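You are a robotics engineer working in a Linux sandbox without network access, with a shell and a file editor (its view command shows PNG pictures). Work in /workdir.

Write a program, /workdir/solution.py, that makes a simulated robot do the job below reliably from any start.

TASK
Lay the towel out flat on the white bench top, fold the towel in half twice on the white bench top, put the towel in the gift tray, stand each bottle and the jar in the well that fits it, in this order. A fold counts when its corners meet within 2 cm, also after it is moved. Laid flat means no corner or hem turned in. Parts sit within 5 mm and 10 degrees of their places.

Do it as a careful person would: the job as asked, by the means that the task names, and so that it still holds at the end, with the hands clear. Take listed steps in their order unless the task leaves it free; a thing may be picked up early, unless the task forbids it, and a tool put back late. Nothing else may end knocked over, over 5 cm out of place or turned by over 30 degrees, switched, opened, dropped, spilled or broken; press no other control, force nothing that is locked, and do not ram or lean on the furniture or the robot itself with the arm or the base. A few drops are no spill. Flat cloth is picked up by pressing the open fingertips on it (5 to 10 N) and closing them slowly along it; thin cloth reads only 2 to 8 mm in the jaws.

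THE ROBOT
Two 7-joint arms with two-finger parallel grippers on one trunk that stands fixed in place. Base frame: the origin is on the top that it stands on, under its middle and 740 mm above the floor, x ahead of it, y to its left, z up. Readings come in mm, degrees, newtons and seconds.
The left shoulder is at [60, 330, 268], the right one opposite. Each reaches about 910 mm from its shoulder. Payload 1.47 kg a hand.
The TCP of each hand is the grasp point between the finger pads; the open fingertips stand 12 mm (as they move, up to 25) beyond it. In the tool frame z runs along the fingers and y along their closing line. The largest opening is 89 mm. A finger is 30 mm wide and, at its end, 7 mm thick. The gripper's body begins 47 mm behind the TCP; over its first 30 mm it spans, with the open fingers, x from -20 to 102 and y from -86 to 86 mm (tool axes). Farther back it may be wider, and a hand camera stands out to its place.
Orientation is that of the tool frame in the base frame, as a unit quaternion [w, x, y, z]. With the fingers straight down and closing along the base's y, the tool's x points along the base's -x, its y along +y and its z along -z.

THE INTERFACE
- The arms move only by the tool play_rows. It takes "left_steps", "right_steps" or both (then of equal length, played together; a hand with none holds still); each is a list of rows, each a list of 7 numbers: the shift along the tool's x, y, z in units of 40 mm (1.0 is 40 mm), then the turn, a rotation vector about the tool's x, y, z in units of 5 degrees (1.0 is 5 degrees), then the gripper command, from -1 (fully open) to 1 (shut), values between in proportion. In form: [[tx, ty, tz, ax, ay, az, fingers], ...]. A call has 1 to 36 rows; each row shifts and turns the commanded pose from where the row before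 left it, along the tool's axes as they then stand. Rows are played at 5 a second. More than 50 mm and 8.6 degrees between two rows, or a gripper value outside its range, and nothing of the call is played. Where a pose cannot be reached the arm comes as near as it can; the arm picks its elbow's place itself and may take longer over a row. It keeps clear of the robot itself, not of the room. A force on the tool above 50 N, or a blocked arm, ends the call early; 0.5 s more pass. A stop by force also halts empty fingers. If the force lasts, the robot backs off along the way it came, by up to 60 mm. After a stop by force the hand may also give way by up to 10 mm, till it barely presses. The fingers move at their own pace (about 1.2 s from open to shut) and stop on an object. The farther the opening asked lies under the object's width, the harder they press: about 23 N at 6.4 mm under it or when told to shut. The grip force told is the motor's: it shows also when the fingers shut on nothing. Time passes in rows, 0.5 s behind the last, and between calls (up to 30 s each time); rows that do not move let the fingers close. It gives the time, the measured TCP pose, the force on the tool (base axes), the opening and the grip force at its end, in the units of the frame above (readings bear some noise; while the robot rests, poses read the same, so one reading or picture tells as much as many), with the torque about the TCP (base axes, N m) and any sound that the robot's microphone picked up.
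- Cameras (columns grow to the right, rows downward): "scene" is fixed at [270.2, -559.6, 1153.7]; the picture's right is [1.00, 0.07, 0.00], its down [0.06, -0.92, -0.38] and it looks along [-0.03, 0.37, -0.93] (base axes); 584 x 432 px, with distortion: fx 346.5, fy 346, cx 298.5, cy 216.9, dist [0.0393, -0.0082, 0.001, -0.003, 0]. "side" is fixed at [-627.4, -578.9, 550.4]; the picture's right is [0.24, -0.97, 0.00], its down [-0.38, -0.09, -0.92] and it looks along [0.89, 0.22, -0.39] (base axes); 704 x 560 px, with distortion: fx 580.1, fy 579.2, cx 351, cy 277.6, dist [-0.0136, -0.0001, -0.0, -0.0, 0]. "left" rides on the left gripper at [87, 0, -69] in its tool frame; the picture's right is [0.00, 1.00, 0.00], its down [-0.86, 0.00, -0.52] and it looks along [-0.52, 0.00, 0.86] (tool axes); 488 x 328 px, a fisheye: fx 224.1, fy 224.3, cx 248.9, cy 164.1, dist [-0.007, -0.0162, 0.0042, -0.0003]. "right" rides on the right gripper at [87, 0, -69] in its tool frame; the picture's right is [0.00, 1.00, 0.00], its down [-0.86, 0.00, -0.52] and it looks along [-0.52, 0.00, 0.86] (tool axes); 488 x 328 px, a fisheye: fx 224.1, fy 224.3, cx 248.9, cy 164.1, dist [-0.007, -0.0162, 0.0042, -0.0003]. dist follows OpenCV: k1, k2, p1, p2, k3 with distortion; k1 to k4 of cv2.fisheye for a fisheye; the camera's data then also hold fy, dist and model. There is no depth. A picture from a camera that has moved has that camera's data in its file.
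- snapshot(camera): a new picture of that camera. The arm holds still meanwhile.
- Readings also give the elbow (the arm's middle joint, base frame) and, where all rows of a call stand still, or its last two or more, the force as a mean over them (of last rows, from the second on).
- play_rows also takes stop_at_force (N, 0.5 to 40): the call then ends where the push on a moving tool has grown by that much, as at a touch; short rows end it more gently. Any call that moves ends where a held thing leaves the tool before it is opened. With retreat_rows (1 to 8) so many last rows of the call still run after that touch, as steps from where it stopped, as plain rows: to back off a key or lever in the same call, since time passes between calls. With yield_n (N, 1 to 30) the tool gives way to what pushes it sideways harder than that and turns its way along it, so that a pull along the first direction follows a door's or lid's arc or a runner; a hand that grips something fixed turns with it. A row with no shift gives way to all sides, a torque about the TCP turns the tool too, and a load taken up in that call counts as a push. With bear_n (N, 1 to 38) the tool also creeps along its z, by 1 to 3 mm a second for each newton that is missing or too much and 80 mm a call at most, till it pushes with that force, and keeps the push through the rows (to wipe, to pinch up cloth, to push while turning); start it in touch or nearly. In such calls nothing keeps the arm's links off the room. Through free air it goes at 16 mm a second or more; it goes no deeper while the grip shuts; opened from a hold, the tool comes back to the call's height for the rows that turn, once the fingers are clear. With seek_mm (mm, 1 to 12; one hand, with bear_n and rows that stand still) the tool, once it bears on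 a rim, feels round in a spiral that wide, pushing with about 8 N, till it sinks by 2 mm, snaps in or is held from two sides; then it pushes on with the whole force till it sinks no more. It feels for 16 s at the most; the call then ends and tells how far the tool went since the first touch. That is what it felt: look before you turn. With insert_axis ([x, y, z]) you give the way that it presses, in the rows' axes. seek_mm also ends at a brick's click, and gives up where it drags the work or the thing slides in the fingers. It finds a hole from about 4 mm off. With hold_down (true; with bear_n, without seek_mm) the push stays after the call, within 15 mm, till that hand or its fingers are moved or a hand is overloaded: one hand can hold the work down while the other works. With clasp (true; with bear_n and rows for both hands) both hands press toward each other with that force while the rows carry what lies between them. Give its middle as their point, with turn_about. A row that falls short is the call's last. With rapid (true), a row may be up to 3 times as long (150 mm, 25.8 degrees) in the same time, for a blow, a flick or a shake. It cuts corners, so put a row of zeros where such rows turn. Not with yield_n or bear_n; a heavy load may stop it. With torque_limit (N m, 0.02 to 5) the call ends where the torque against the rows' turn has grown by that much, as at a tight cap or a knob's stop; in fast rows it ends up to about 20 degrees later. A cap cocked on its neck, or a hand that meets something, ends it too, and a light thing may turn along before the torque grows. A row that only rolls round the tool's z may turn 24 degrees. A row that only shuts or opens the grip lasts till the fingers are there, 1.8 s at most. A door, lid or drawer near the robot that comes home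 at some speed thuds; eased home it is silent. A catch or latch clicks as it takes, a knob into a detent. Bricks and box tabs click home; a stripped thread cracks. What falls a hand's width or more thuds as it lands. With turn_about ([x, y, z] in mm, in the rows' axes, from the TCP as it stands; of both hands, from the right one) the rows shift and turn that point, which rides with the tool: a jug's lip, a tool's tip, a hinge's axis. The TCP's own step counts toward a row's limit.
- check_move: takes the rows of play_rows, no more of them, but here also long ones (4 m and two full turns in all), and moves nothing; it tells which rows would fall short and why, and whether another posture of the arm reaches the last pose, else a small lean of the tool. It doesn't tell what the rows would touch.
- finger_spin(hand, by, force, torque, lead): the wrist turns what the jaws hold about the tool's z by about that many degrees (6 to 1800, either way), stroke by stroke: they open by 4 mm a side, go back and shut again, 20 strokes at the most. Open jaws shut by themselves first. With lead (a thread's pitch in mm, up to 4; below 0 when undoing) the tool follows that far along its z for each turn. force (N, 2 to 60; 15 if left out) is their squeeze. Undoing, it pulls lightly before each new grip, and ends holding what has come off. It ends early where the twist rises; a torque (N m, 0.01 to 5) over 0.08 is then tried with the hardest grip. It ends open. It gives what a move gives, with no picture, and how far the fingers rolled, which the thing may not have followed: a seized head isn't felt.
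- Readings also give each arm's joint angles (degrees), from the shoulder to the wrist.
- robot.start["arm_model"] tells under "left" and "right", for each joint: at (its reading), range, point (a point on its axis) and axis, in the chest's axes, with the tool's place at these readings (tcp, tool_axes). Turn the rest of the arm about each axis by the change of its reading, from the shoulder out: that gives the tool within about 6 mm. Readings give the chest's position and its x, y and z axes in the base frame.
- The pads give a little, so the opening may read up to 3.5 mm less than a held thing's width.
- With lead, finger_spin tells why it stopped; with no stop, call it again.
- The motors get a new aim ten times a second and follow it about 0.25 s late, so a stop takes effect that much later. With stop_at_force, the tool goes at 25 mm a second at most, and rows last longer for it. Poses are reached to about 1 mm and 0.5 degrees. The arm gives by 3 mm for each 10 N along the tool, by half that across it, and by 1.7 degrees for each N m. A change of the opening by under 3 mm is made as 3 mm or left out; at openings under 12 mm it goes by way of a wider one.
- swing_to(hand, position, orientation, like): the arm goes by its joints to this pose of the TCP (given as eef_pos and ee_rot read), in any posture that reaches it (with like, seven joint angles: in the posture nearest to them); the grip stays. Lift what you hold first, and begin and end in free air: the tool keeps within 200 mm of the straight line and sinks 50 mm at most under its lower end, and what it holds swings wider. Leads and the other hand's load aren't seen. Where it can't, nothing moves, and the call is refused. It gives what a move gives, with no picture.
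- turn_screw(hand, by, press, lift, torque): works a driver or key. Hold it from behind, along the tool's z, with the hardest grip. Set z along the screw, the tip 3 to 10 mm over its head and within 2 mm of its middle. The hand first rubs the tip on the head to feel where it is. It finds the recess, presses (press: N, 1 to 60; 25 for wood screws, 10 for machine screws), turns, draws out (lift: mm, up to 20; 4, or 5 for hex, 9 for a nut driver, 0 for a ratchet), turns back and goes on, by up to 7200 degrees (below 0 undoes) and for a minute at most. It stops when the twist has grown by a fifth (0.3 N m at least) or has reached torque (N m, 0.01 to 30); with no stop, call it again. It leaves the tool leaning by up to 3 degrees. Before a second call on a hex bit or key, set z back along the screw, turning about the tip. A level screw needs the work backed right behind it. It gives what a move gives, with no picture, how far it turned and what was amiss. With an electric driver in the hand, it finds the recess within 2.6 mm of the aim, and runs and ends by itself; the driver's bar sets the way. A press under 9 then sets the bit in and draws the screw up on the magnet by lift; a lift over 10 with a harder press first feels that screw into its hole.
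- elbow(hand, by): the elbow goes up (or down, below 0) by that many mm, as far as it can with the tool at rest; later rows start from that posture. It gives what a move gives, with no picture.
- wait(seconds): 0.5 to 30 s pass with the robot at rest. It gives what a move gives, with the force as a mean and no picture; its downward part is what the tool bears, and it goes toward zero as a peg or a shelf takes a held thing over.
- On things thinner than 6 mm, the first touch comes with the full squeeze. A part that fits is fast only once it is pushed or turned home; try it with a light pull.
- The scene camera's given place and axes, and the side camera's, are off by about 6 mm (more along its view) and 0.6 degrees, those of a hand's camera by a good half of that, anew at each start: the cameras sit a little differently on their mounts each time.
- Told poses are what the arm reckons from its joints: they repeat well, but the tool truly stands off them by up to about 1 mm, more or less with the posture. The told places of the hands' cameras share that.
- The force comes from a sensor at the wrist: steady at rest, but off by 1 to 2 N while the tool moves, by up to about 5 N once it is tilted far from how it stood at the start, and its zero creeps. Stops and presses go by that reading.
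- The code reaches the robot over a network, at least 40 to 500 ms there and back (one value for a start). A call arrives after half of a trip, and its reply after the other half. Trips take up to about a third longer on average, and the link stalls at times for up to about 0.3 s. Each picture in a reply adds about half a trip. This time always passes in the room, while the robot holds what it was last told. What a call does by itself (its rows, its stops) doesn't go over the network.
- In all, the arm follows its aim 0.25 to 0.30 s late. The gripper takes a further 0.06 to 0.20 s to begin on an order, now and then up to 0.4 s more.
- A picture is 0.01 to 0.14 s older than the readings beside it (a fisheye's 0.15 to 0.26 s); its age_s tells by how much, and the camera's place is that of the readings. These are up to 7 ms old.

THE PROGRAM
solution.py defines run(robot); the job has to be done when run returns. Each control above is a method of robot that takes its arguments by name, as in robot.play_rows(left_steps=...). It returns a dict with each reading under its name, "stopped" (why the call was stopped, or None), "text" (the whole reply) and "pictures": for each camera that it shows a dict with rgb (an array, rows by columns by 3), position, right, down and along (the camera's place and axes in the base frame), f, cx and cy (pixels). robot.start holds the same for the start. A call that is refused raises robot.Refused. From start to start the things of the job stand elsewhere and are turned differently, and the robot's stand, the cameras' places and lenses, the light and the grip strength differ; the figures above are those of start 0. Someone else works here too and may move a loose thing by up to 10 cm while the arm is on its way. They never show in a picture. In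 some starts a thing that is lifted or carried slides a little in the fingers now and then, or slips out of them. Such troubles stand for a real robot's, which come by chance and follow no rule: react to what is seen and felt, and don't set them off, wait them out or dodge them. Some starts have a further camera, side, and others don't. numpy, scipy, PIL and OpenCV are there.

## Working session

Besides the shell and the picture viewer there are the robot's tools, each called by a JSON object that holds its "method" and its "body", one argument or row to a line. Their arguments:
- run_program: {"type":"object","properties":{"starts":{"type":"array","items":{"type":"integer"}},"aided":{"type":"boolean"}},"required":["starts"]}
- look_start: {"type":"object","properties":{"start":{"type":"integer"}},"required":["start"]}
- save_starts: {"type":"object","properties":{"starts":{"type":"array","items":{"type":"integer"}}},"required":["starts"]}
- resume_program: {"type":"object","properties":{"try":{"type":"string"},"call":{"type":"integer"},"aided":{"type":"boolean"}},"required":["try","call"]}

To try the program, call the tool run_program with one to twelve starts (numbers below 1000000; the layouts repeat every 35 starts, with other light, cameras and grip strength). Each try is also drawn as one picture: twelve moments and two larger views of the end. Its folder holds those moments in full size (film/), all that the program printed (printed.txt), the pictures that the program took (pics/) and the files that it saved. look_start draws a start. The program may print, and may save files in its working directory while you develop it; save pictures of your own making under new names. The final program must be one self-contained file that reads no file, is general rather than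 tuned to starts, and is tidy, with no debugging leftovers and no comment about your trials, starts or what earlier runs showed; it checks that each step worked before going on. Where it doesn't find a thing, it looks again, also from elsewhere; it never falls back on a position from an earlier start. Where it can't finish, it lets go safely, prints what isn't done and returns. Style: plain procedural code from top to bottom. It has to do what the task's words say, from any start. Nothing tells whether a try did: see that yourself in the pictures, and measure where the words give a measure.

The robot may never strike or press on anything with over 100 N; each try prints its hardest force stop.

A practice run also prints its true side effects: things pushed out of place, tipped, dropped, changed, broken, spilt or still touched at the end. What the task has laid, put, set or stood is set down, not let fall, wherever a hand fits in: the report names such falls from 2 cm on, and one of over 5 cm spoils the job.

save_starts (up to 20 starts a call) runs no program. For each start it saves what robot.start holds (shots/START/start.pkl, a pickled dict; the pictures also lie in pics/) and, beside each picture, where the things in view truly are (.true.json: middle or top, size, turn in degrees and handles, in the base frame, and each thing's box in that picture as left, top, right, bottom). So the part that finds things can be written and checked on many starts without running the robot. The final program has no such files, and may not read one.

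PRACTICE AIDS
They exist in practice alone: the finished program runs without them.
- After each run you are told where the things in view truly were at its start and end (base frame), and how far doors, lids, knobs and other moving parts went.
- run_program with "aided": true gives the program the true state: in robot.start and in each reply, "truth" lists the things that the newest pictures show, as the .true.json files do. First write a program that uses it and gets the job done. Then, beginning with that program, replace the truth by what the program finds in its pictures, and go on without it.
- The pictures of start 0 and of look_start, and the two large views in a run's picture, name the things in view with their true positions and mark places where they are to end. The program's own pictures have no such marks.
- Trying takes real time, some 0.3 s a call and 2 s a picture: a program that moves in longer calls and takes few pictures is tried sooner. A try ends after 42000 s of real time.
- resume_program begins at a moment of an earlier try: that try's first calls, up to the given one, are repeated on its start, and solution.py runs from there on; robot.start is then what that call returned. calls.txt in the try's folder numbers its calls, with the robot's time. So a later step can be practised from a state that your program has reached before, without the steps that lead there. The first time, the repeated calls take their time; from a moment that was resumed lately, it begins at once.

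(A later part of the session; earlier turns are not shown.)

View /workdir/view/scenes0.png

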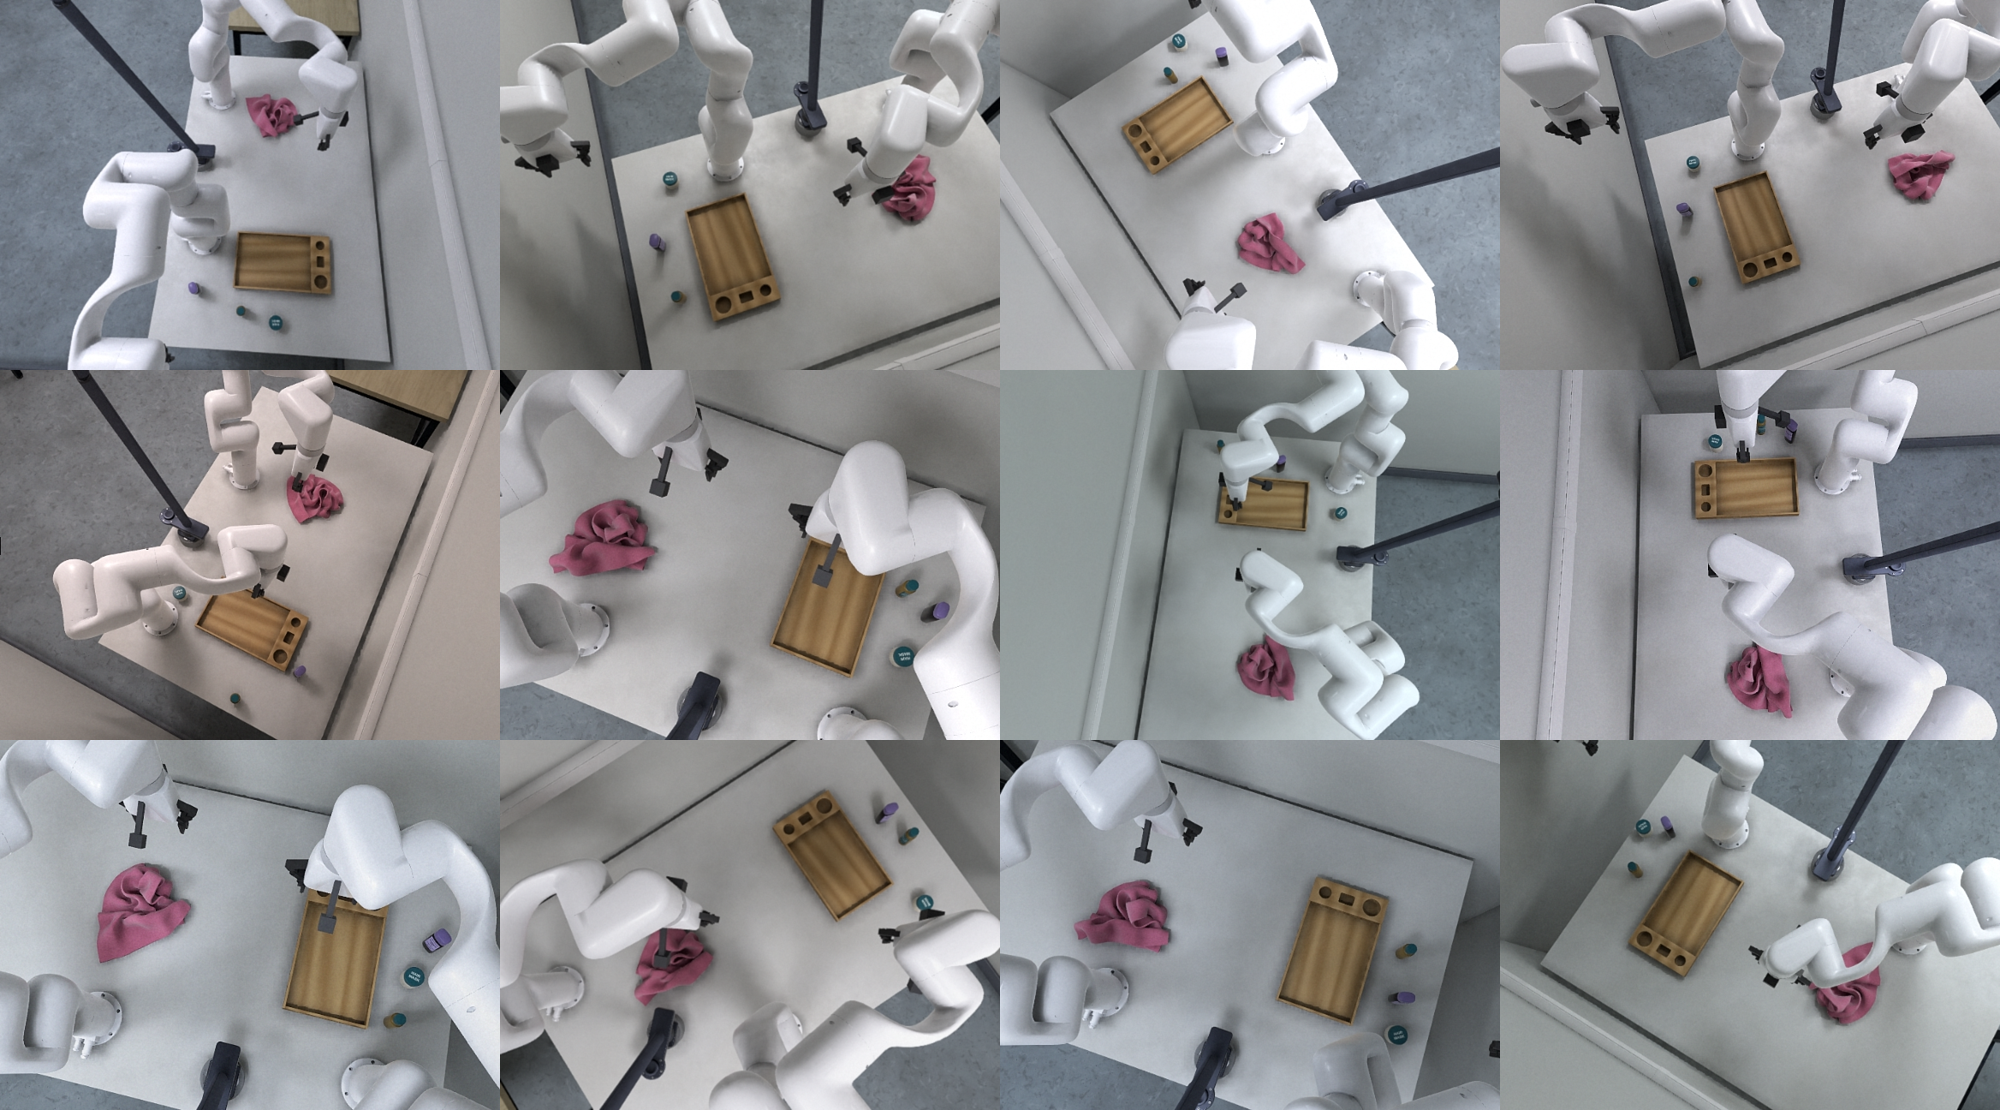

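```bash
cd /workdir; cat > tools/summ2.py <<'E'
import pickle, json, glob, os, numpy as np
for s in range(35):
    d=pickle.load(open(f'shots/{s}/start.pkl','rb'))
    T={}
    for f in glob.glob(f'shots/{s}/pics/*.true.json'):
        for t in json.load(open(f))['things']:
            T[t['name']]=t
    b=T['white bench top']
    f=lambda v:' '.join('%4d'%x for x in v[:2])
    am=d['arm_model']
    print('%2d'%s,len(d['pictures']),'B',f(b['top']),'%4d'%b['yaw'],'T',f(T['tray']['top']),'%4d'%T['tray']['yaw'],'tw',f(T['towel']['centre']),'c',f(T['round conditioner bottle']['centre']),'s',f(T['small shampoo bottle']['centre']),'j',f(T['small mask jar']['centre']),'cam',np.round(d['pictures']['scene']['position']).astype(int), round(d['pictures']['scene']['f']), [n for n in T if n not in ('towel','white bench top','tray','gift tray','round conditioner bottle','small shampoo bottle','small mask jar')], am['left']['point'][0][:2])
E
python3 tools/summ2.py
```

```text
 0 4 B  320  -50  -90 T  328 -400  -90 tw  308  243 c  222 -576 s   58 -514 j  341 -605 cam [ 270 -560 1154] 346 [] [60.0, 330.0]
 1 4 B  320  -50  -90 T  328 -400  -90 tw  343  206 c  441 -579 s  271 -600 j   68 -519 cam [ 603 -390 1128] 422 [] [60.0, 330.0]
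 2 4 B  270 -200  -90 T  278 -550  -90 tw  279   -8 c  231 -705 s   42 -653 j  137 -794 cam [ 225 -164 1197] 376 [] [60.0, 330.0]
 3 4 B  320  -50  -90 T  328 -400  -90 tw  362  227 c  480 -643 s  244 -614 j   76 -543 cam [ 583 -457 1155] 382 [] [60.0, 330.0]
 4 4 B  320  150  -90 T  328 -200  -90 tw  363  371 c  426 -450 s  576 -286 j   82 -226 cam [ 484 -447 1395] 455 [] [60.0, 330.0]
 5 4 B  320  150  -90 T  328 -200  -90 tw  287  369 c  429 -357 s  394 -431 j  273 -396 cam [ 102  -84 1116] 528 [] [60.0, 330.0]
 6 4 B  320  150  -90 T  328 -200  -90 tw  294  435 c  555 -405 s  310 -354 j   55 -176 cam [ 328  306 1485] 442 [] [60.0, 330.0]
 7 4 B  320   50  -90 T  328 -300  -90 tw  340  318 c  301 -519 s  201 -483 j  462 -464 cam [ 342  150 1118] 394 [] [60.0, 330.0]
 8 4 B  320  150  -90 T  328 -200  -90 tw  360  309 c  216 -357 s  426 -423 j  330 -387 cam [  51  -53 1139] 538 [] [60.0, 330.0]
 9 4 B  332 -163  -45 T  585 -405  -45 tw  199   30 c  701 -589 s  752 -510 j  515 -670 cam [ 254 -224 1180] 449 [] [60.0, 330.0]
10 4 B  320  150  -90 T  328 -200  -90 tw  265  341 c  411 -377 s  289 -393 j  201 -412 cam [ 121  -67 1186] 519 [] [60.0, 330.0]
11 4 B  320   50  -90 T  328 -300  -90 tw  310  239 c  333 -504 s  166 -488 j  202 -560 cam [ 528   27 1560] 583 [] [60.0, 330.0]
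12 4 B  320  150  -90 T  328 -200  -90 tw  368  357 c  333 -428 s  507 -384 j  419 -396 cam [  82   26 1108] 454 [] [60.0, 330.0]
13 4 B  320  200  -90 T  328 -150  -90 tw  316  502 c  383 -334 s  461 -300 j  310 -337 cam [ 339  339 1080] 334 [] [60.0, 330.0]
14 4 B  320  -50  -90 T  328 -400  -90 tw  343  210 c   67 -482 s  397 -570 j  233 -616 cam [-160 -611 1438] 583 [] [60.0, 330.0]
15 4 B  320  100  -90 T  328 -250  -90 tw  396  338 c  497 -430 s  276 -494 j  240 -421 cam [ -29  -77 1086] 509 [] [60.0, 330.0]
16 4 B  320 -250  -90 T  328 -600  -90 tw  377  -36 c  473 -796 s  266 -814 j   90 -712 cam [ 419 -389 1162] 412 [] [60.0, 330.0]
17 4 B  320  150  -90 T  328 -200  -90 tw  352  314 c  307 -365 s  336 -447 j  216 -411 cam [ 106  -26 1136] 461 [] [60.0, 330.0]
18 4 B  320 -250  -90 T  328 -600  -90 tw  321  -37 c  378 -819 s  271 -837 j  181 -782 cam [ 431 -597 1136] 323 [] [60.0, 330.0]
19 4 B  320  150  -90 T  328 -200  -90 tw  273  413 c  399 -403 s  288 -354 j  179 -388 cam [ 521  -77 1526] 583 [] [60.0, 330.0]
20 4 B  320  -50  -90 T  328 -400  -90 tw  364  165 c  527 -576 s  126 -589 j  317 -627 cam [ 410 -351 1217] 346 [] [60.0, 330.0]
21 4 B  220 -150  -90 T  228 -500  -90 tw  179   54 c  352 -741 s    8 -563 j  274 -709 cam [ 414 -376 1156] 354 [] [60.0, 330.0]
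22 4 B  320  150  -90 T  328 -200  -90 tw  361  425 c  212 -394 s  460 -436 j  288 -393 cam [ 255   84 1165] 550 [] [60.0, 330.0]
23 4 B  320 -250  -90 T  328 -600  -90 tw  289  -48 c   94 -728 s  559 -755 j  105 -637 cam [ 379 -611 1138] 305 [] [60.0, 330.0]
24 4 B  320   50  -90 T  328 -300  -90 tw  362  338 c  471 -473 s  337 -534 j  149 -493 cam [ 424  -10 1569] 538 [] [60.0, 330.0]
25 4 B  320  200  -90 T  328 -150  -90 tw  274  456 c  232 -297 s  170 -321 j  367 -337 cam [ 182   20 1140] 578 [] [60.0, 330.0]
26 4 B  220 -150  -90 T  228 -500  -90 tw  188   87 c  358 -655 s  235 -716 j   66 -685 cam [ 254  -30 1163] 380 [] [60.0, 330.0]
27 4 B  320 -250  -90 T  328 -600  -90 tw  295  -22 c  305 -801 s  417 -817 j   84 -781 cam [ 465 -499 1507] 577 [] [60.0, 330.0]
28 4 B  320 -250  -90 T  328 -600  -90 tw  320  -81 c  322 -775 s   65 -732 j  143 -752 cam [ 362 -273 1150] 385 [] [60.0, 330.0]
29 4 B  320  -50  -90 T  328 -400  -90 tw  375  219 c  296 -552 s   95 -541 j  188 -565 cam [ 359  194 1136] 329 [] [60.0, 330.0]
30 4 B  320   50  -90 T  328 -300  -90 tw  342  324 c  371 -496 s  253 -473 j  131 -464 cam [ 420 -292 1570] 583 [] [60.0, 330.0]
31 4 B  320   50  -90 T  328 -300  -90 tw  404  298 c  345 -471 s  441 -450 j  240 -525 cam [ -73 -152 1083] 515 [] [60.0, 330.0]
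32 4 B  320  -50  -90 T  328 -400  -90 tw  354  237 c  277 -650 s  127 -574 j  398 -640 cam [ 165 -339 1220] 381 [] [60.0, 330.0]
33 4 B  320   50  -90 T  328 -300  -90 tw  294  259 c  441 -453 s  541 -470 j  254 -494 cam [ -74 -195 1526] 583 [] [60.0, 330.0]
34 4 B  262  -92  -45 T  515 -334  -45 tw  137  114 c  623 -504 s  737 -365 j  381 -573 cam [  69 -251 1210] 416 [] [60.0, 330.0]
```

View /workdir/view/scenes1.png

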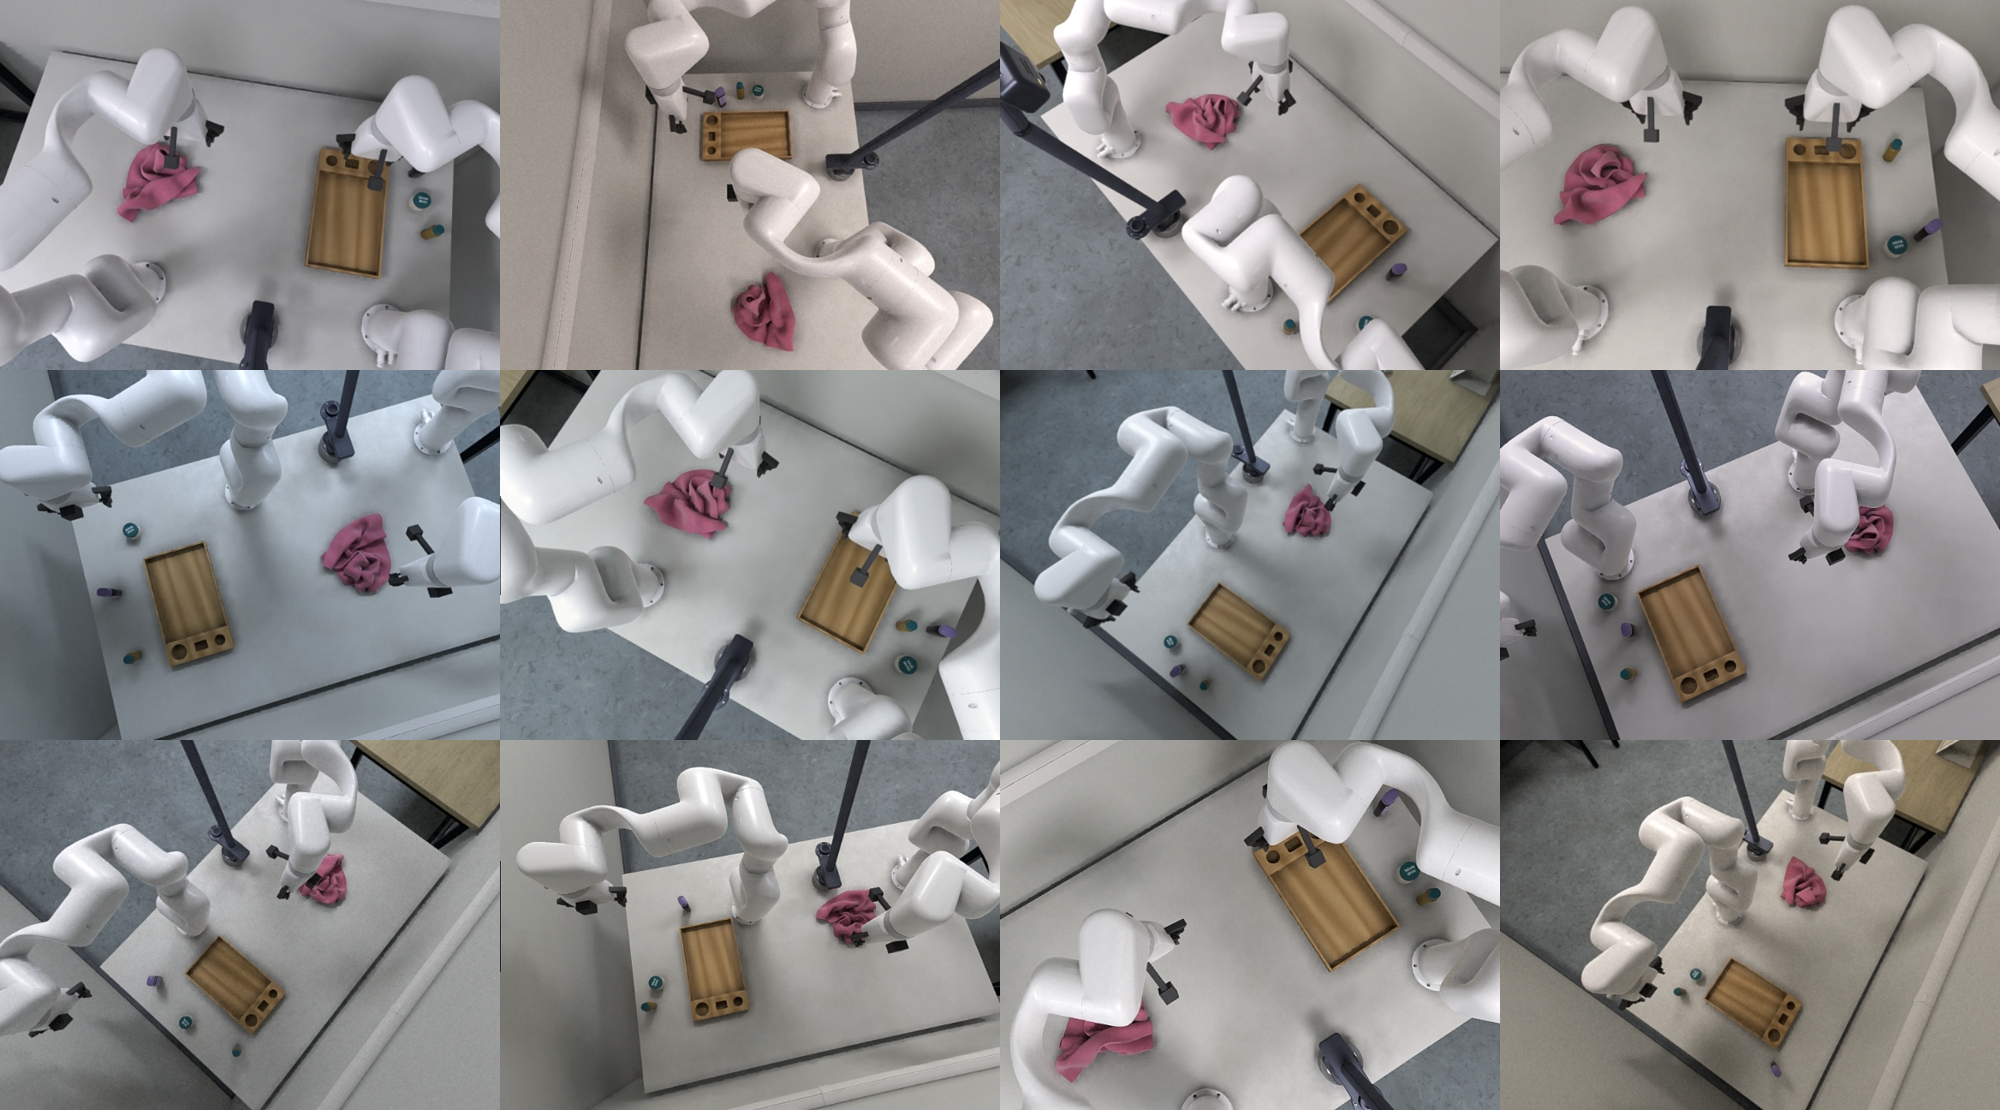

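View /workdir/view/scenes2.png

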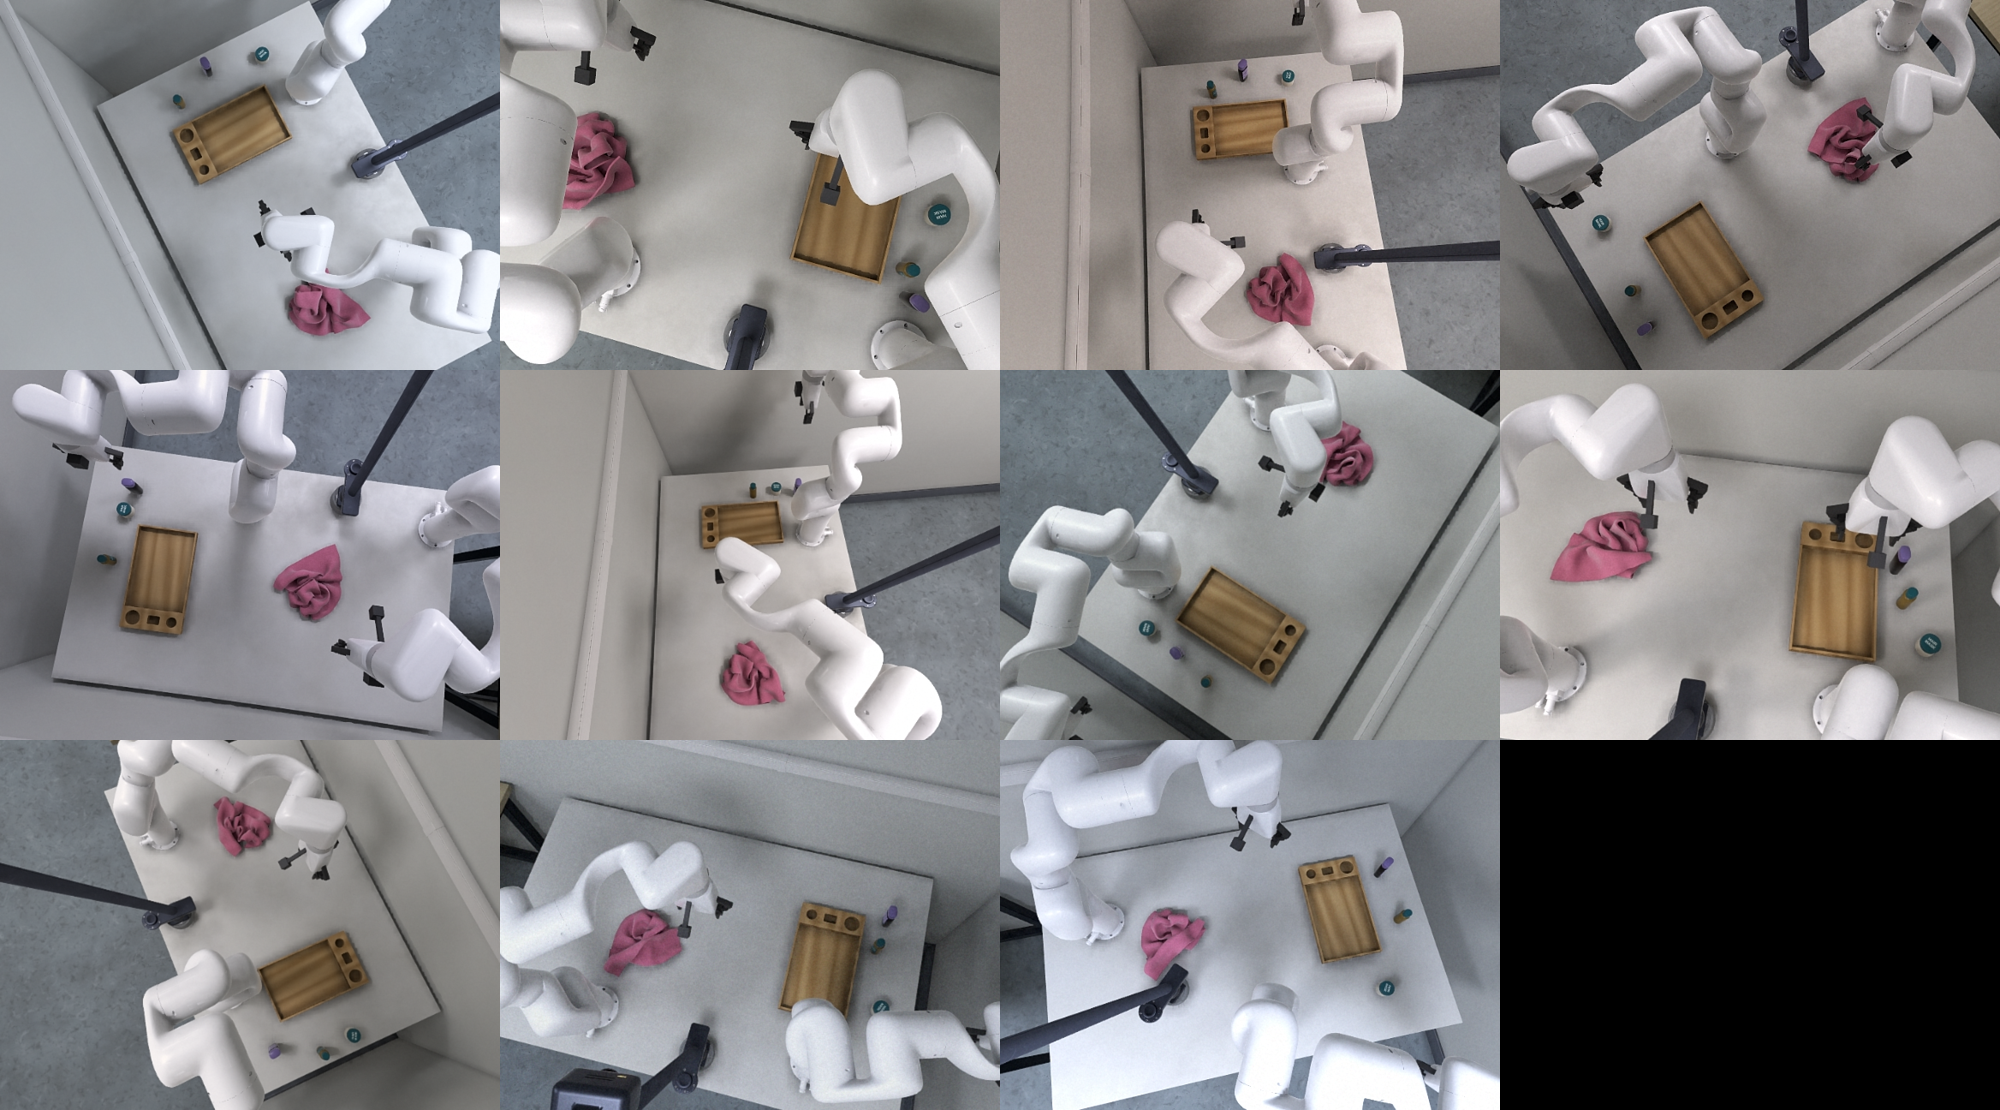

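```bash
cd /workdir; cat > tools/crop1.py <<'E'
import pickle, json, glob, os, numpy as np
from PIL import Image
W=Image.new('RGB',(1500,900))
i=0
for name,cams,starts in (('towel',['scene','left','side'],[5,8,22,25,15]),('gift tray',['right'],[4,5,8,12,15]),('small shampoo bottle',['side'],[0,1,3]),('round conditioner bottle',['side'],[1]),('small mask jar',['side'],[3])):
    for s in starts:
        d=pickle.load(open(f'shots/{s}/start.pkl','rb'))
        best=None
        for c in cams:
            for t in json.load(open(f'shots/{s}/pics/000_{c}.true.json'))['things']:
                if t['name']==name and 'box' in t:
                    b=t['box']; a=(b[2]-b[0])*(b[3]-b[1])
                    if best is None or (a>best[0] and c!='left'): best=(a,c,b)
        if best:
            a,c,b=best
            im=Image.fromarray(d['pictures'][c]['rgb'])
            cx,cy=(b[0]+b[2])/2,(b[1]+b[3])/2; r=max(b[2]-b[0],b[3]-b[1])*0.6
            W.paste(im.crop((int(cx-r),int(cy-r),int(cx+r),int(cy+r))).resize((300,300),Image.BICUBIC),((i%5)*300,(i//5)*300))
        i+=1
W.save('view/a.png')
E
python3 tools/crop1.py; which gcc g++ cc clang; pip list 2>/dev/null
```

```text
which: no gcc in (/usr/local/sbin:/usr/local/bin:/usr/sbin:/usr/bin:/sbin:/bin)
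which: no g++ in (/usr/local/sbin:/usr/local/bin:/usr/sbin:/usr/bin:/sbin:/bin)
which: no cc in (/usr/local/sbin:/usr/local/bin:/usr/sbin:/usr/bin:/sbin:/bin)
which: no clang in (/usr/local/sbin:/usr/local/bin:/usr/sbin:/usr/bin:/sbin:/bin)
```

View /workdir/view/a.png

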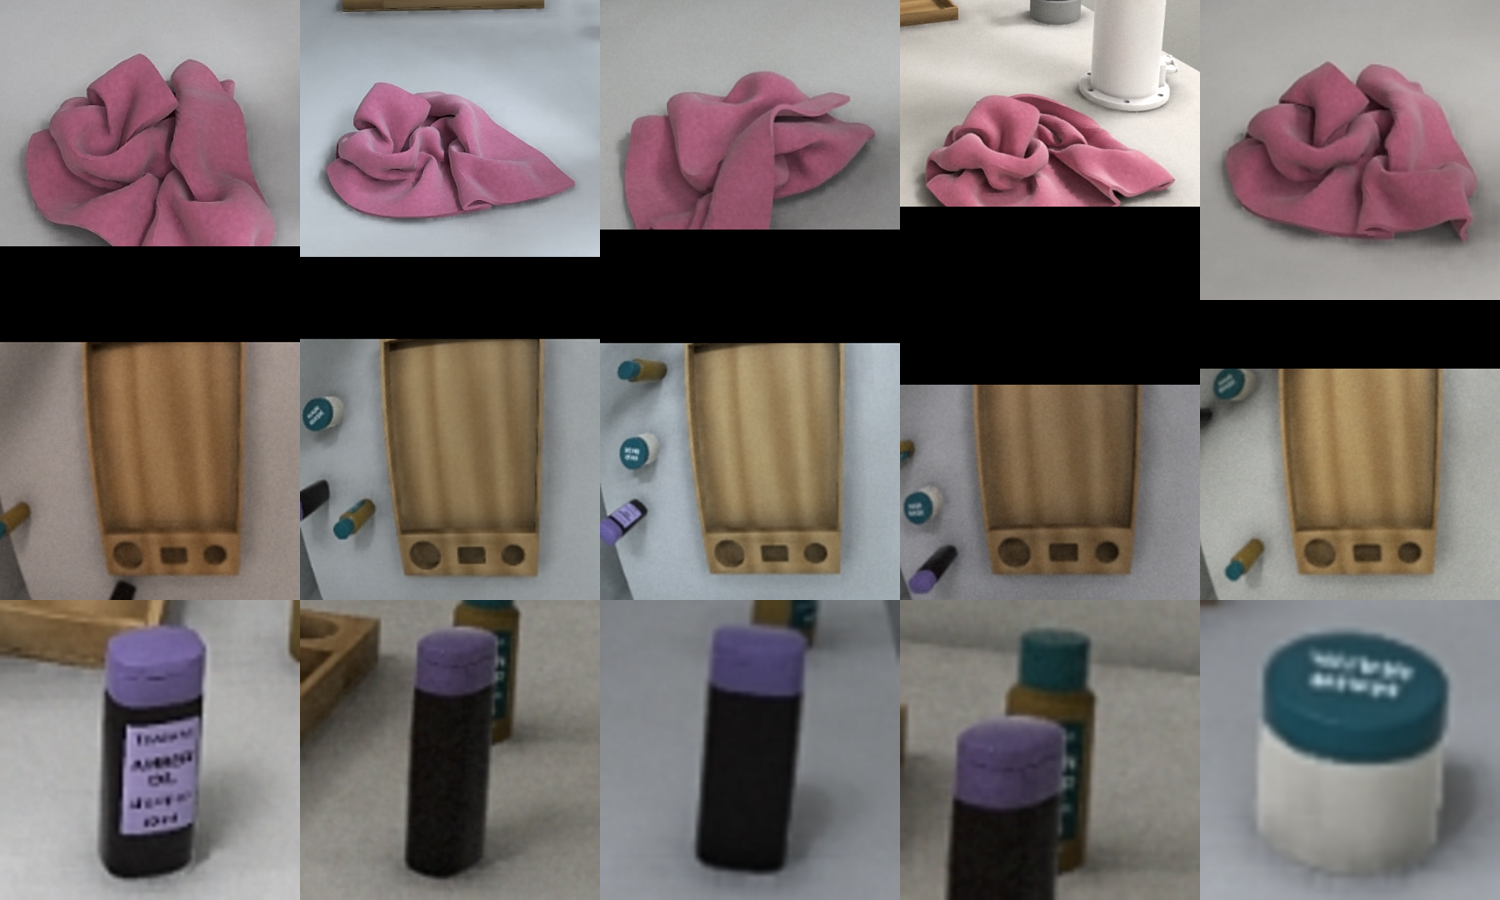

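```bash
cd /workdir; mkdir -p dev; cat > dev/lib0.py <<'E'
import numpy as np, cv2, pickle
from scipy.spatial.transform import Rotation as Rot
HANDS=('left','right')
SH={'left':np.array([60.,330]),'right':np.array([60.,-330])}
S={}
def begin(robot):
    S['robot']=robot; S['r']=robot.start; S['g']={h:(-1. if robot.start[h+'_finger_gap']>80 else 1. if robot.start[h+'_finger_gap']<10 else 1-2*robot.start[h+'_finger_gap']/88.8) for h in HANDS}; S['n']=0
def pos(h): return np.array(S['r'][h+'_eef_pos'],float)
def ori(h):
    w,x,y,z=S['r'][h+'_ee_rot']; return Rot.from_quat([x,y,z,w]).as_matrix()
def down(yaw,pitch=0,roll=0):
    # tool x points along yaw; pitch>0 tips the fingers toward tool +x ; roll about tool x
    return Rot.from_euler('z',yaw,degrees=True).as_matrix()@np.diag([1.,-1,-1])@Rot.from_euler('y',pitch,degrees=True).as_matrix()@Rot.from_euler('x',roll,degrees=True).as_matrix()
def angles(R):
    # inverse of down
    a=Rot.from_matrix(R@np.diag([1.,-1,-1])).as_euler('ZYX',degrees=True)
    return np.array([a[0],-a[1],a[2]])
def wrap(a): return (a+180)%360-180
def azim(h,p): d=np.array(p[:2])-SH[h]; return np.degrees(np.arctan2(d[1],d[0]))
def grip(gap): return float(np.clip(1-2*gap/88.8,-1,1))
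def keep(r):
    if 'left_eef_pos' in r: S['r']=r
    return r
def rows_of(h,path):
    p,R=pos(h),ori(h); rows=[]
    for q,Q,g in path:
        rows.append([*(R.T@(q-p)/40),*(Rot.from_matrix(R.T@Q).as_rotvec(degrees=True)/5),g]); p,R=q,Q
    return [[float(v) for v in r] for r in rows]
def play(paths,**kw):
    n=max(len(p) for p in paths.values())
    paths={h:list(p)+[p[-1]]*(n-len(p)) for h,p in paths.items()}
    for i in range(0,n,36):
        r=keep(S['robot'].play_rows(**{h+'_steps':rows_of(h,p[i:i+36]) for h,p in paths.items()},**kw))
        for h,p in paths.items(): S['g'][h]=p[i:i+36][-1][2]
        if r['stopped']: print('STOPPED',r['stopped']); break
    return r
def pose(h):
    p=pos(h); a=angles(ori(h)); az=azim(h,p); a[0]=az+wrap(a[0]-az); return np.r_[p,a]
def plan(goals,step=45,turn=8,n=None):
    # goals: hand -> list of waypoints (x,y,z,yaw,pitch,roll[,grip])
    paths={h:[] for h in goals}; cur={h:pose(h) for h in goals}; g=dict(S['g'])
    for k in range(max(len(v) for v in goals.values())):
        tg={}; m=1
        for h,v in goals.items():
            w=list(v[min(k,len(v)-1)]); w+= [0]*(6-len(w))
            t=np.array([c if x is None else x for x,c in zip(w[:6],cur[h])],float)
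            az=azim(h,t); t[3]=az+wrap(t[3]-az)
            if len(w)>6: g[h]=w[6]
            tg[h]=t; d=t-cur[h]
            m=max(m,int(np.ceil(np.linalg.norm(d[:3])/step)),int(np.ceil(np.linalg.norm(d[3:])/turn)))
        if n: m=max(m,n)
        for h in goals:
            for i in range(1,m+1):
                c=cur[h]+(tg[h]-cur[h])*i/m; paths[h].append((c[:3],down(*c[3:]),g[h]))
            cur[h]=tg[h]
    return paths
def go(step=45,turn=8,n=None,kw={},**goals):
    goals={h:(v if isinstance(v,list) else [v]) for h,v in goals.items()}
    return play(plan(goals,step,turn,n),**kw)
def fingers(n=1,**gs):
    paths={}
    for h,g in gs.items():
        g0=S['g'][h]; paths[h]=[(pos(h),ori(h),g0+(g-g0)*(i+1)/n) for i in range(n)]
    return play(paths)
def snap(c):
    r=keep(S['robot'].snapshot(camera=c)); return r
def truth(name,r=None):
    for t in (r or S['r']).get('truth',[]):
        if t['name']==name: return t
def show(tag=''):
    r=S['r']; print(tag,'t',r['time'],*[f"| {h[0]} {np.round(pose(h),1)} F{r[h+'_contact_force']} gap {r[h+'_finger_gap']} gf {r[h+'_finger_force']}" for h in HANDS])
def towel(c='scene'):
    r=snap(c); t=truth('towel',r); print('  towel',t and {k:v for k,v in t.items() if k not in('name','box')}); return t
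np.set_printoptions(suppress=True,linewidth=200,precision=1)
E
cat > dev/e1.py <<'E'
def run(robot):
    begin(robot)
    print(type(robot.start['truth']), robot.start['truth'])
    t=truth('towel')
    c=np.array(t['own_corners'][2]); m=np.array(t['centre'])
    d=(m-c)[:2]; d/=np.linalg.norm(d)
    p=c[:2]+d*25
    yaw=np.degrees(np.arctan2(d[1],d[0]))
    r=go(left=[(*p,200,yaw)],right=[(300,-400,300,0)]); print(r['text']); print(list(r['pictures']))
    snap('left')
    r=go(left=(*p,40,yaw,0,0,grip(50))); show()
    snap('left')
    r=go(left=(*p,0,yaw),step=8,kw=dict(stop_at_force=5)); print(r['text'])
    P=pos('left');R=ori('left')
    r=play({'left':[(P,R,g) for g in np.linspace(grip(50),1,10)]+[(P,R,1)]*3},bear_n=7); print(r['text'])
    snap('left')
    go(left=(*p,100,yaw)); show(); towel()
    snap('left')
    go(left=(350,0,600,yaw)); show(); towel()
    snap('side')
    go(right=(350,-350,350,90,60)); show()
    towel('right')
    go(right=(350,-250,250,90,80)); show()
    towel('right')
E
cat > dev/mk.sh <<'E'
#!/bin/bash
cd /workdir; cat "$@" > solution.py; python3 -c "import ast;ast.parse(open('solution.py').read())"
E
chmod +x dev/mk.sh; dev/mk.sh dev/lib0.py dev/e1.py
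```

```text
(no output)
```

{"method": "run_program", "body": {
  "starts": [16],
  "aided": true
}}

```text
start 16: the program ran to its end; ended at 23 s after 17 calls; force stops 0; side effects: gt towel is still touched; picture: runs/003_start16/film.png
truly, at the start (base frame, mm): towel middle [377.0, -36.0, 20.0], its own corners [[394.0, -100.0, 3.0], [470.0, -2.0, 3.0], [277.0, 62.0, 3.0], [370.0, -157.0, 21.0]], 33% lying open; white bench top top [320.0, -250.0, 0.0], turned -90.0 degrees; tray top [328.0, -600.0, 5.0], turned -90.0 degrees; round conditioner bottle middle [473.0, -796.0, 44.0], turned 88.0 degrees; small shampoo bottle middle [266.0, -814.0, 51.0], turned 71.0 degrees; small mask jar middle [90.0, -712.0, 23.0], turned -76.0 degrees; gift tray middle [360.0, -600.0, 13.0], turned -90.0 degrees
truly, at the end (base frame, mm): towel middle [371.0, -21.0, 380.0], its own corners [[386.0, -66.0, 159.0], [401.0, 47.0, 246.0], [331.0, 21.0, 533.0], [340.0, -7.0, 317.0]], 11% lying open; white bench top top [320.0, -250.0, 0.0], turned -90.0 degrees; tray top [328.0, -600.0, 5.0], turned -90.0 degrees; round conditioner bottle middle [473.0, -796.0, 44.0], turned 88.0 degrees; small shampoo bottle middle [266.0, -814.0, 51.0], turned 71.0 degrees; small mask jar middle [90.0, -712.0, 23.0], turned -76.0 degrees; gift tray middle [360.0, -600.0, 13.0], turned -90.0 degrees
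: [-1.45, -1.21, 7.17]
left_torque: [-0.08, 0.07, 0.0]
left_finger_gap: 6.4
left_finger_force: 22.0
left_joint angles: [27.3, 5.8, 22.6, 149.7, -5.5, 24.7, 10.1]
left_elbow: [120.0, 276.0, 555.1]
right_eef_pos: [299.8, -399.7, 300.0]
right_ee_rot: [-0.002, 1.0, -0.002, 0.0]
right_contact_force: [0.0, 0.1, -0.2]
right_mean force: [0.0, 0.03, -0.19]
right_torque: [-0.01, 0.0, 0.0]
right_finger_gap: 88.8
right_finger_force: 0.0
right_joint angles: [-24.3, -46.4, 5.3, 142.7, 4.1, 83.8, -20.9]
right_elbow: [-98.9, -253.1, 508.1]
left joints allow a turn about the tool's z of: [230.0, -170.0]
chest position: [-0.0, 0.2, 268.0]
chest axes: [[1.0, 0.0, 0.0001], [0.0, 1.0, 0.0], [-0.0001, 0.0, 1.0]]
 t 13.9 | l [294.   46.4  97.3 -44.2  -0.1  -0. ] F[0.3, 0.2, -0.5] gap 6.0 gf 21.3 | r [ 299.8 -399.7  299.9   -0.2   -0.     0.2] F[0.0, 0.2, -0.3] gap 88.8 gf 0.0
  towel {'centre': [375.0, -31.0, 30.0], 'corners': [[436.0, 56.0, 8.0], [258.0, 76.0, 84.0], [341.0, -158.0, 11.0], [486.0, -53.0, 3.0]], 'top_z': 97.0, 'own_corners': [[394.0, -100.0, 3.0], [470.0, -2.0, 3.0], [278.0, 63.0, 71.0], [341.0, -158.0, 11.0]], 'lies_open': 0.31}
 t 17.4 | l [347.5   3.7 560.9 -44.7  -0.2  -0.3] F[0.0, 0.5, -0.5] gap 6.0 gf 21.5 | r [ 299.8 -399.9  300.    -0.2   -0.     0.2] F[0.0, 0.0, -0.2] gap 88.8 gf 0.1
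  towel {'centre': [380.0, -23.0, 380.0], 'corners': [[406.0, 36.0, 259.0], [311.0, 34.0, 547.0], [313.0, -66.0, 288.0], [470.0, -63.0, 207.0]], 'top_z': 560.0, 'own_corners': [[421.0, -60.0, 161.0], [403.0, 39.0, 244.0], [331.0, 21.0, 533.0], [347.0, -15.0, 316.0]], 'lies_open': 0.11}
 t 21.0 | l [347.6   3.6 560.7 -44.7  -0.2  -0.2] F[0.3, 0.3, -0.7] gap 6.0 gf 22.0 | r [ 350.1 -349.6  350.    90.1   60.    -0.3] F[-0.1, 0.2, -0.2] gap 88.8 gf 0.1
  towel {'centre': [370.0, -21.0, 380.0], 'corners': [[399.0, 48.0, 246.0], [311.0, 33.0, 547.0], [303.0, -69.0, 272.0], [438.0, -65.0, 200.0]], 'top_z': 560.0, 'own_corners': [[383.0, -63.0, 159.0], [399.0, 48.0, 246.0], [331.0, 21.0, 533.0], [339.0, -7.0, 317.0]], 'lies_open': 0.11}
 t 22.6 | l [347.6   3.7 560.7 -44.7  -0.2  -0.2] F[0.1, 0.3, -0.9] gap 6.0 gf 21.6 | r [ 348.9 -249.7  249.7   88.8   79.9    1.4] F[-0.2, 0.2, 0.4] gap 88.8 gf 0.1
  towel {'centre': [371.0, -21.0, 380.0], 'corners': [[311.0, 33.0, 547.0], [299.0, -62.0, 282.0], [442.0, -69.0, 201.0], [401.0, 46.0, 246.0]], 'top_z': 559.0, 'own_corners': [[388.0, -67.0, 159.0], [401.0, 46.0, 246.0], [331.0, 21.0, 533.0], [340.0, -7.0, 317.0]], 'lies_open': 0.11}
```

```bash
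cd /workdir; ls runs/003_start16 runs/003_start16/*/; cat runs/003_start16/calls.txt | cut -c1-200; head -c 6000 runs/003_start16/printed.txt | tail -c 4800
```

```text
runs/003_start16:
calls.txt
film
film.png
pics
printed.txt
solution.py

runs/003_start16/film/:
00_0s.png
01_5s.png
02_5s.png
03_13s.png
04_13s.png
05_14s.png
06_14s.png
07_18s.png
08_18s.png
09_23s.png
10_23s.png
11_23s.png

runs/003_start16/pics/:
000_left.json
000_left.png
000_right.json
000_right.png
000_scene.json
000_scene.png
000_side.json
000_side.png
003_left.json
003_left.png
005_left.json
005_left.png
009_left.json
009_left.png
011_scene.json
011_scene.png
012_left.json
012_left.png
014_scene.json
014_scene.png
015_side.json
015_side.png
017_right.json
017_right.png
020_right.json
020_right.png
1 5.2 s play_rows
2 5.3 s snapshot
3 6.7 s play_rows
4 6.8 s snapshot
5 8.2 s play_rows
6 12.9 s play_rows
7 12.9 s snapshot
8 13.9 s play_rows
9 14.0 s snapshot
10 14.1 s snapshot
11 17.4 s play_rows
12 17.5 s snapshot
13 17.6 s snapshot
14 21.0 s play_rows
15 21.1 s snapshot
16 22.6 s play_rows
17 22.7 s snapshot
ze': [205.0, 350.0, 26.0], 'yaw': -90.0, 'tilt': 0, 'foot_top_z': [0.0, 26.0]}]
time: 5.2
left_eef_pos: [295.5, 45.2, 200.6]
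left_ee_rot: [-0.002, 0.926, -0.378, 0.0]
left_contact_force: [0.3, 0.1, -0.3]
left_torque: [-0.01, 0.03, 0.01]
left_finger_gap: 88.8
left_finger_force: 0.0
left_joint angles: [28.9, -18.6, 20.3, 139.3, 7.2, 58.5, 0.0]
left_elbow: [10.0, 337.0, 561.1]
right_eef_pos: [299.8, -399.9, 300.0]
right_ee_rot: [-0.002, 1.0, 0.0, -0.001]
right_contact_force: [0.0, -0.1, -0.2]
right_torque: [0.01, -0.01, 0.0]
right_finger_gap: 88.8
right_finger_force: 0.0
right_joint angles: [-24.2, -46.4, 5.3, 142.6, 4.0, 83.8, -21.0]
right_elbow: [-98.9, -253.1, 508.1]
left joints allow a turn about the tool's z of: [180.0, -210.0]
right joints allow a turn about the tool's z of: [290.0, -260.0]
chest position: [-0.0, 0.2, 268.0]
chest axes: [[1.0, 0.0, 0.0], [0.0, 1.0, 0.0], [0.0, 0.0, 1.0]]
[]
 t 6.7 | l [293.8  43.5  40.1 -44.6   0.   -0.1] F[-0.2, 0.1, 0.1] gap 49.9 gf 0.1 | r [ 299.7 -399.8  299.9   -0.2   -0.     0.2] F[0.0, -0.1, -0.2] gap 88.8 gf 0.1
STOPPED stopped in row 3 (left hand): the force on the tool changed by as much as was asked; the commanded pose now lies on the row's line, as far along as the tool got
time: 8.2
left_eef_pos: [295.6, 43.1, 29.6]
left_ee_rot: [0.002, 0.926, -0.378, 0.001]
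left_contact_force: [0.4, 0.1, 2.8]
left_torque: [-0.11, 0.05, 0.02]
left_finger_gap: 49.9
left_finger_force: 0.5
left_joint angles: [27.1, 6.0, 22.6, 149.7, -5.0, 24.6, 9.7]
left_elbow: [120.9, 276.2, 554.0]
right_eef_pos: [299.8, -399.7, 299.9]
right_ee_rot: [-0.002, 1.0, -0.002, 0.0]
right_contact_force: [-0.1, 0.0, -0.2]
right_torque: [0.0, -0.02, 0.0]
right_finger_gap: 88.8
right_finger_force: 0.1
right_joint angles: [-24.3, -46.4, 5.3, 142.7, 4.1, 83.8, -20.9]
right_elbow: [-98.9, -253.1, 508.1]
left joints allow a turn about the tool's z of: [190.0, -170.0]
chest position: [-0.0, 0.2, 268.0]
chest axes: [[1.0, 0.0, 0.0], [0.0, 1.0, 0.0], [0.0, 0.0, 1.0]]
stopped in row 3 (left hand): the force on the tool changed by as much as was asked; the commanded pose now lies on the row's line, as far along as the tool got
time: 12.9
left_eef_pos: [295.4, 42.0, 31.0]
left_ee_rot: [0.001, 0.925, -0.38, 0.003]
left_contact_force: [-1.3, -1.2, 7.3]
left_mean force: [-1.45, -1.21, 7.17]
left_torque: [-0.08, 0.07, 0.0]
left_finger_gap: 6.4
left_finger_force: 22.0
left_joint angles: [27.3, 5.8, 22.6, 149.7, -5.5, 24.7, 10.1]
left_elbow: [120.0, 276.0, 555.1]
right_eef_pos: [299.8, -399.7, 300.0]
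right_ee_rot: [-0.002, 1.0, -0.002, 0.0]
right_contact_force: [0.0, 0.1, -0.2]
right_mean force: [0.0, 0.03, -0.19]
right_torque: [-0.01, 0.0, 0.0]
right_finger_gap: 88.8
right_finger_force: 0.0
right_joint angles: [-24.3, -46.4, 5.3, 142.7, 4.1, 83.8, -20.9]
right_elbow: [-98.9, -253.1, 508.1]
left joints allow a turn about the tool's z of: [230.0, -170.0]
chest position: [-0.0, 0.2, 268.0]
chest axes: [[1.0, 0.0, 0.0001], [0.0, 1.0, 0.0], [-0.0001, 0.0, 1.0]]
 t 13.9 | l [294.   46.4  97.3 -44.2  -0.1  -0. ] F[0.3, 0.2, -0.5] gap 6.0 gf 21.3 | r [ 299.8 -399.7  299.9   -0.2   -0.     0.2] F[0.0, 0.2, -0.3] gap 88.8 gf 0.0
  towel {'centre': [375.0, -31.0, 30.0], 'corners': [[436.0, 56.0, 8.0], [258.0, 76.0, 84.0], [341.0, -158.0, 11.0], [486.0, -53.0, 3.0]], 'top_z': 97.0, 'own_corners': [[394.0, -100.0, 3.0], [470.0, -2.0, 3.0], [278.0, 63.0, 71.0], [341.0, -158.0, 11.0]], 'lies_open': 0.31}
 t 17.4 | l [347.5   3.7 560.9 -44.7  -0.2  -0.3] F[0.0, 0.5, -0.5] gap 6.0 gf 21.5 | r [ 299.8 -399.9  300.    -0.2   -0.     0.2] F[0.0, 0.0, -0.2] gap 88.8 gf 0.1
  towel {'centre': [380.0, -23.0, 380.0], 'corners': [[406.0, 36.0, 259.0], [311.0, 34.0, 547.0], [313.0, -66.0, 288.0], [470.0, -63.0, 207.0]], 'top_z': 560.0, 'own_corners': [[421.0, -60.0, 161.0], [403.0, 39.0, 244.0], [331.0, 21.0, 533.0], [347.0, -15.0, 316.0]], 'lies_open': 0.11}
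 t 21.0 | l [347.6   3.6 560.7 -44.7  -0.2  -0.2] F[0.3, 0.3, -0.7] gap 6.0 gf 22.0 | r [ 350.1 -349.6  350.    90.1   60.    -0.3] F[-0.1, 0.2, -0.2] gap 88.8 gf 0.1
  towel {'centre': [370.0, -21.0, 380.0], 'corners': [[399.0, 48.0, 246.0], [311.0, 33.0, 547.0], [303.0, -69.0, 272.0], [438.0, -65.0, 200.0]], 'top_z': 560.0, 'own_corners': [[383.0, -63.0, 159.0], [399.0, 48.0, 246.0], [331.0, 21.0, 533.0], [339.0, -7.0, 317.0]], 'lies_open': 0.11}
 t 22.6 | l [347.6   3.7 560.7 -44.7  -0.2  -0.2] F[0.1, 0.3, -0.9] gap 6.0 gf 21.6 | r [ 348.9 -249.7  249.7   88.8   79.9    1.4] F[-0.2, 0.2, 0.4] gap 88.8 gf 0.1
  towel {'centre': [371.0, -21.0, 380.0], 'corners': [[311.0, 33.0, 547.0], [299.0, -62.0, 282.0], [442.0, -69.0, 201.0], [401.0, 46.0, 246.0]], 'top_z': 559.0, 'own_corners': [[388.0, -67.0, 159.0], [401.0, 46.0, 246.0], [331.0, 21.0, 533.0], [340.0, -7.0, 317.0]], 'lies_open': 0.11}
```

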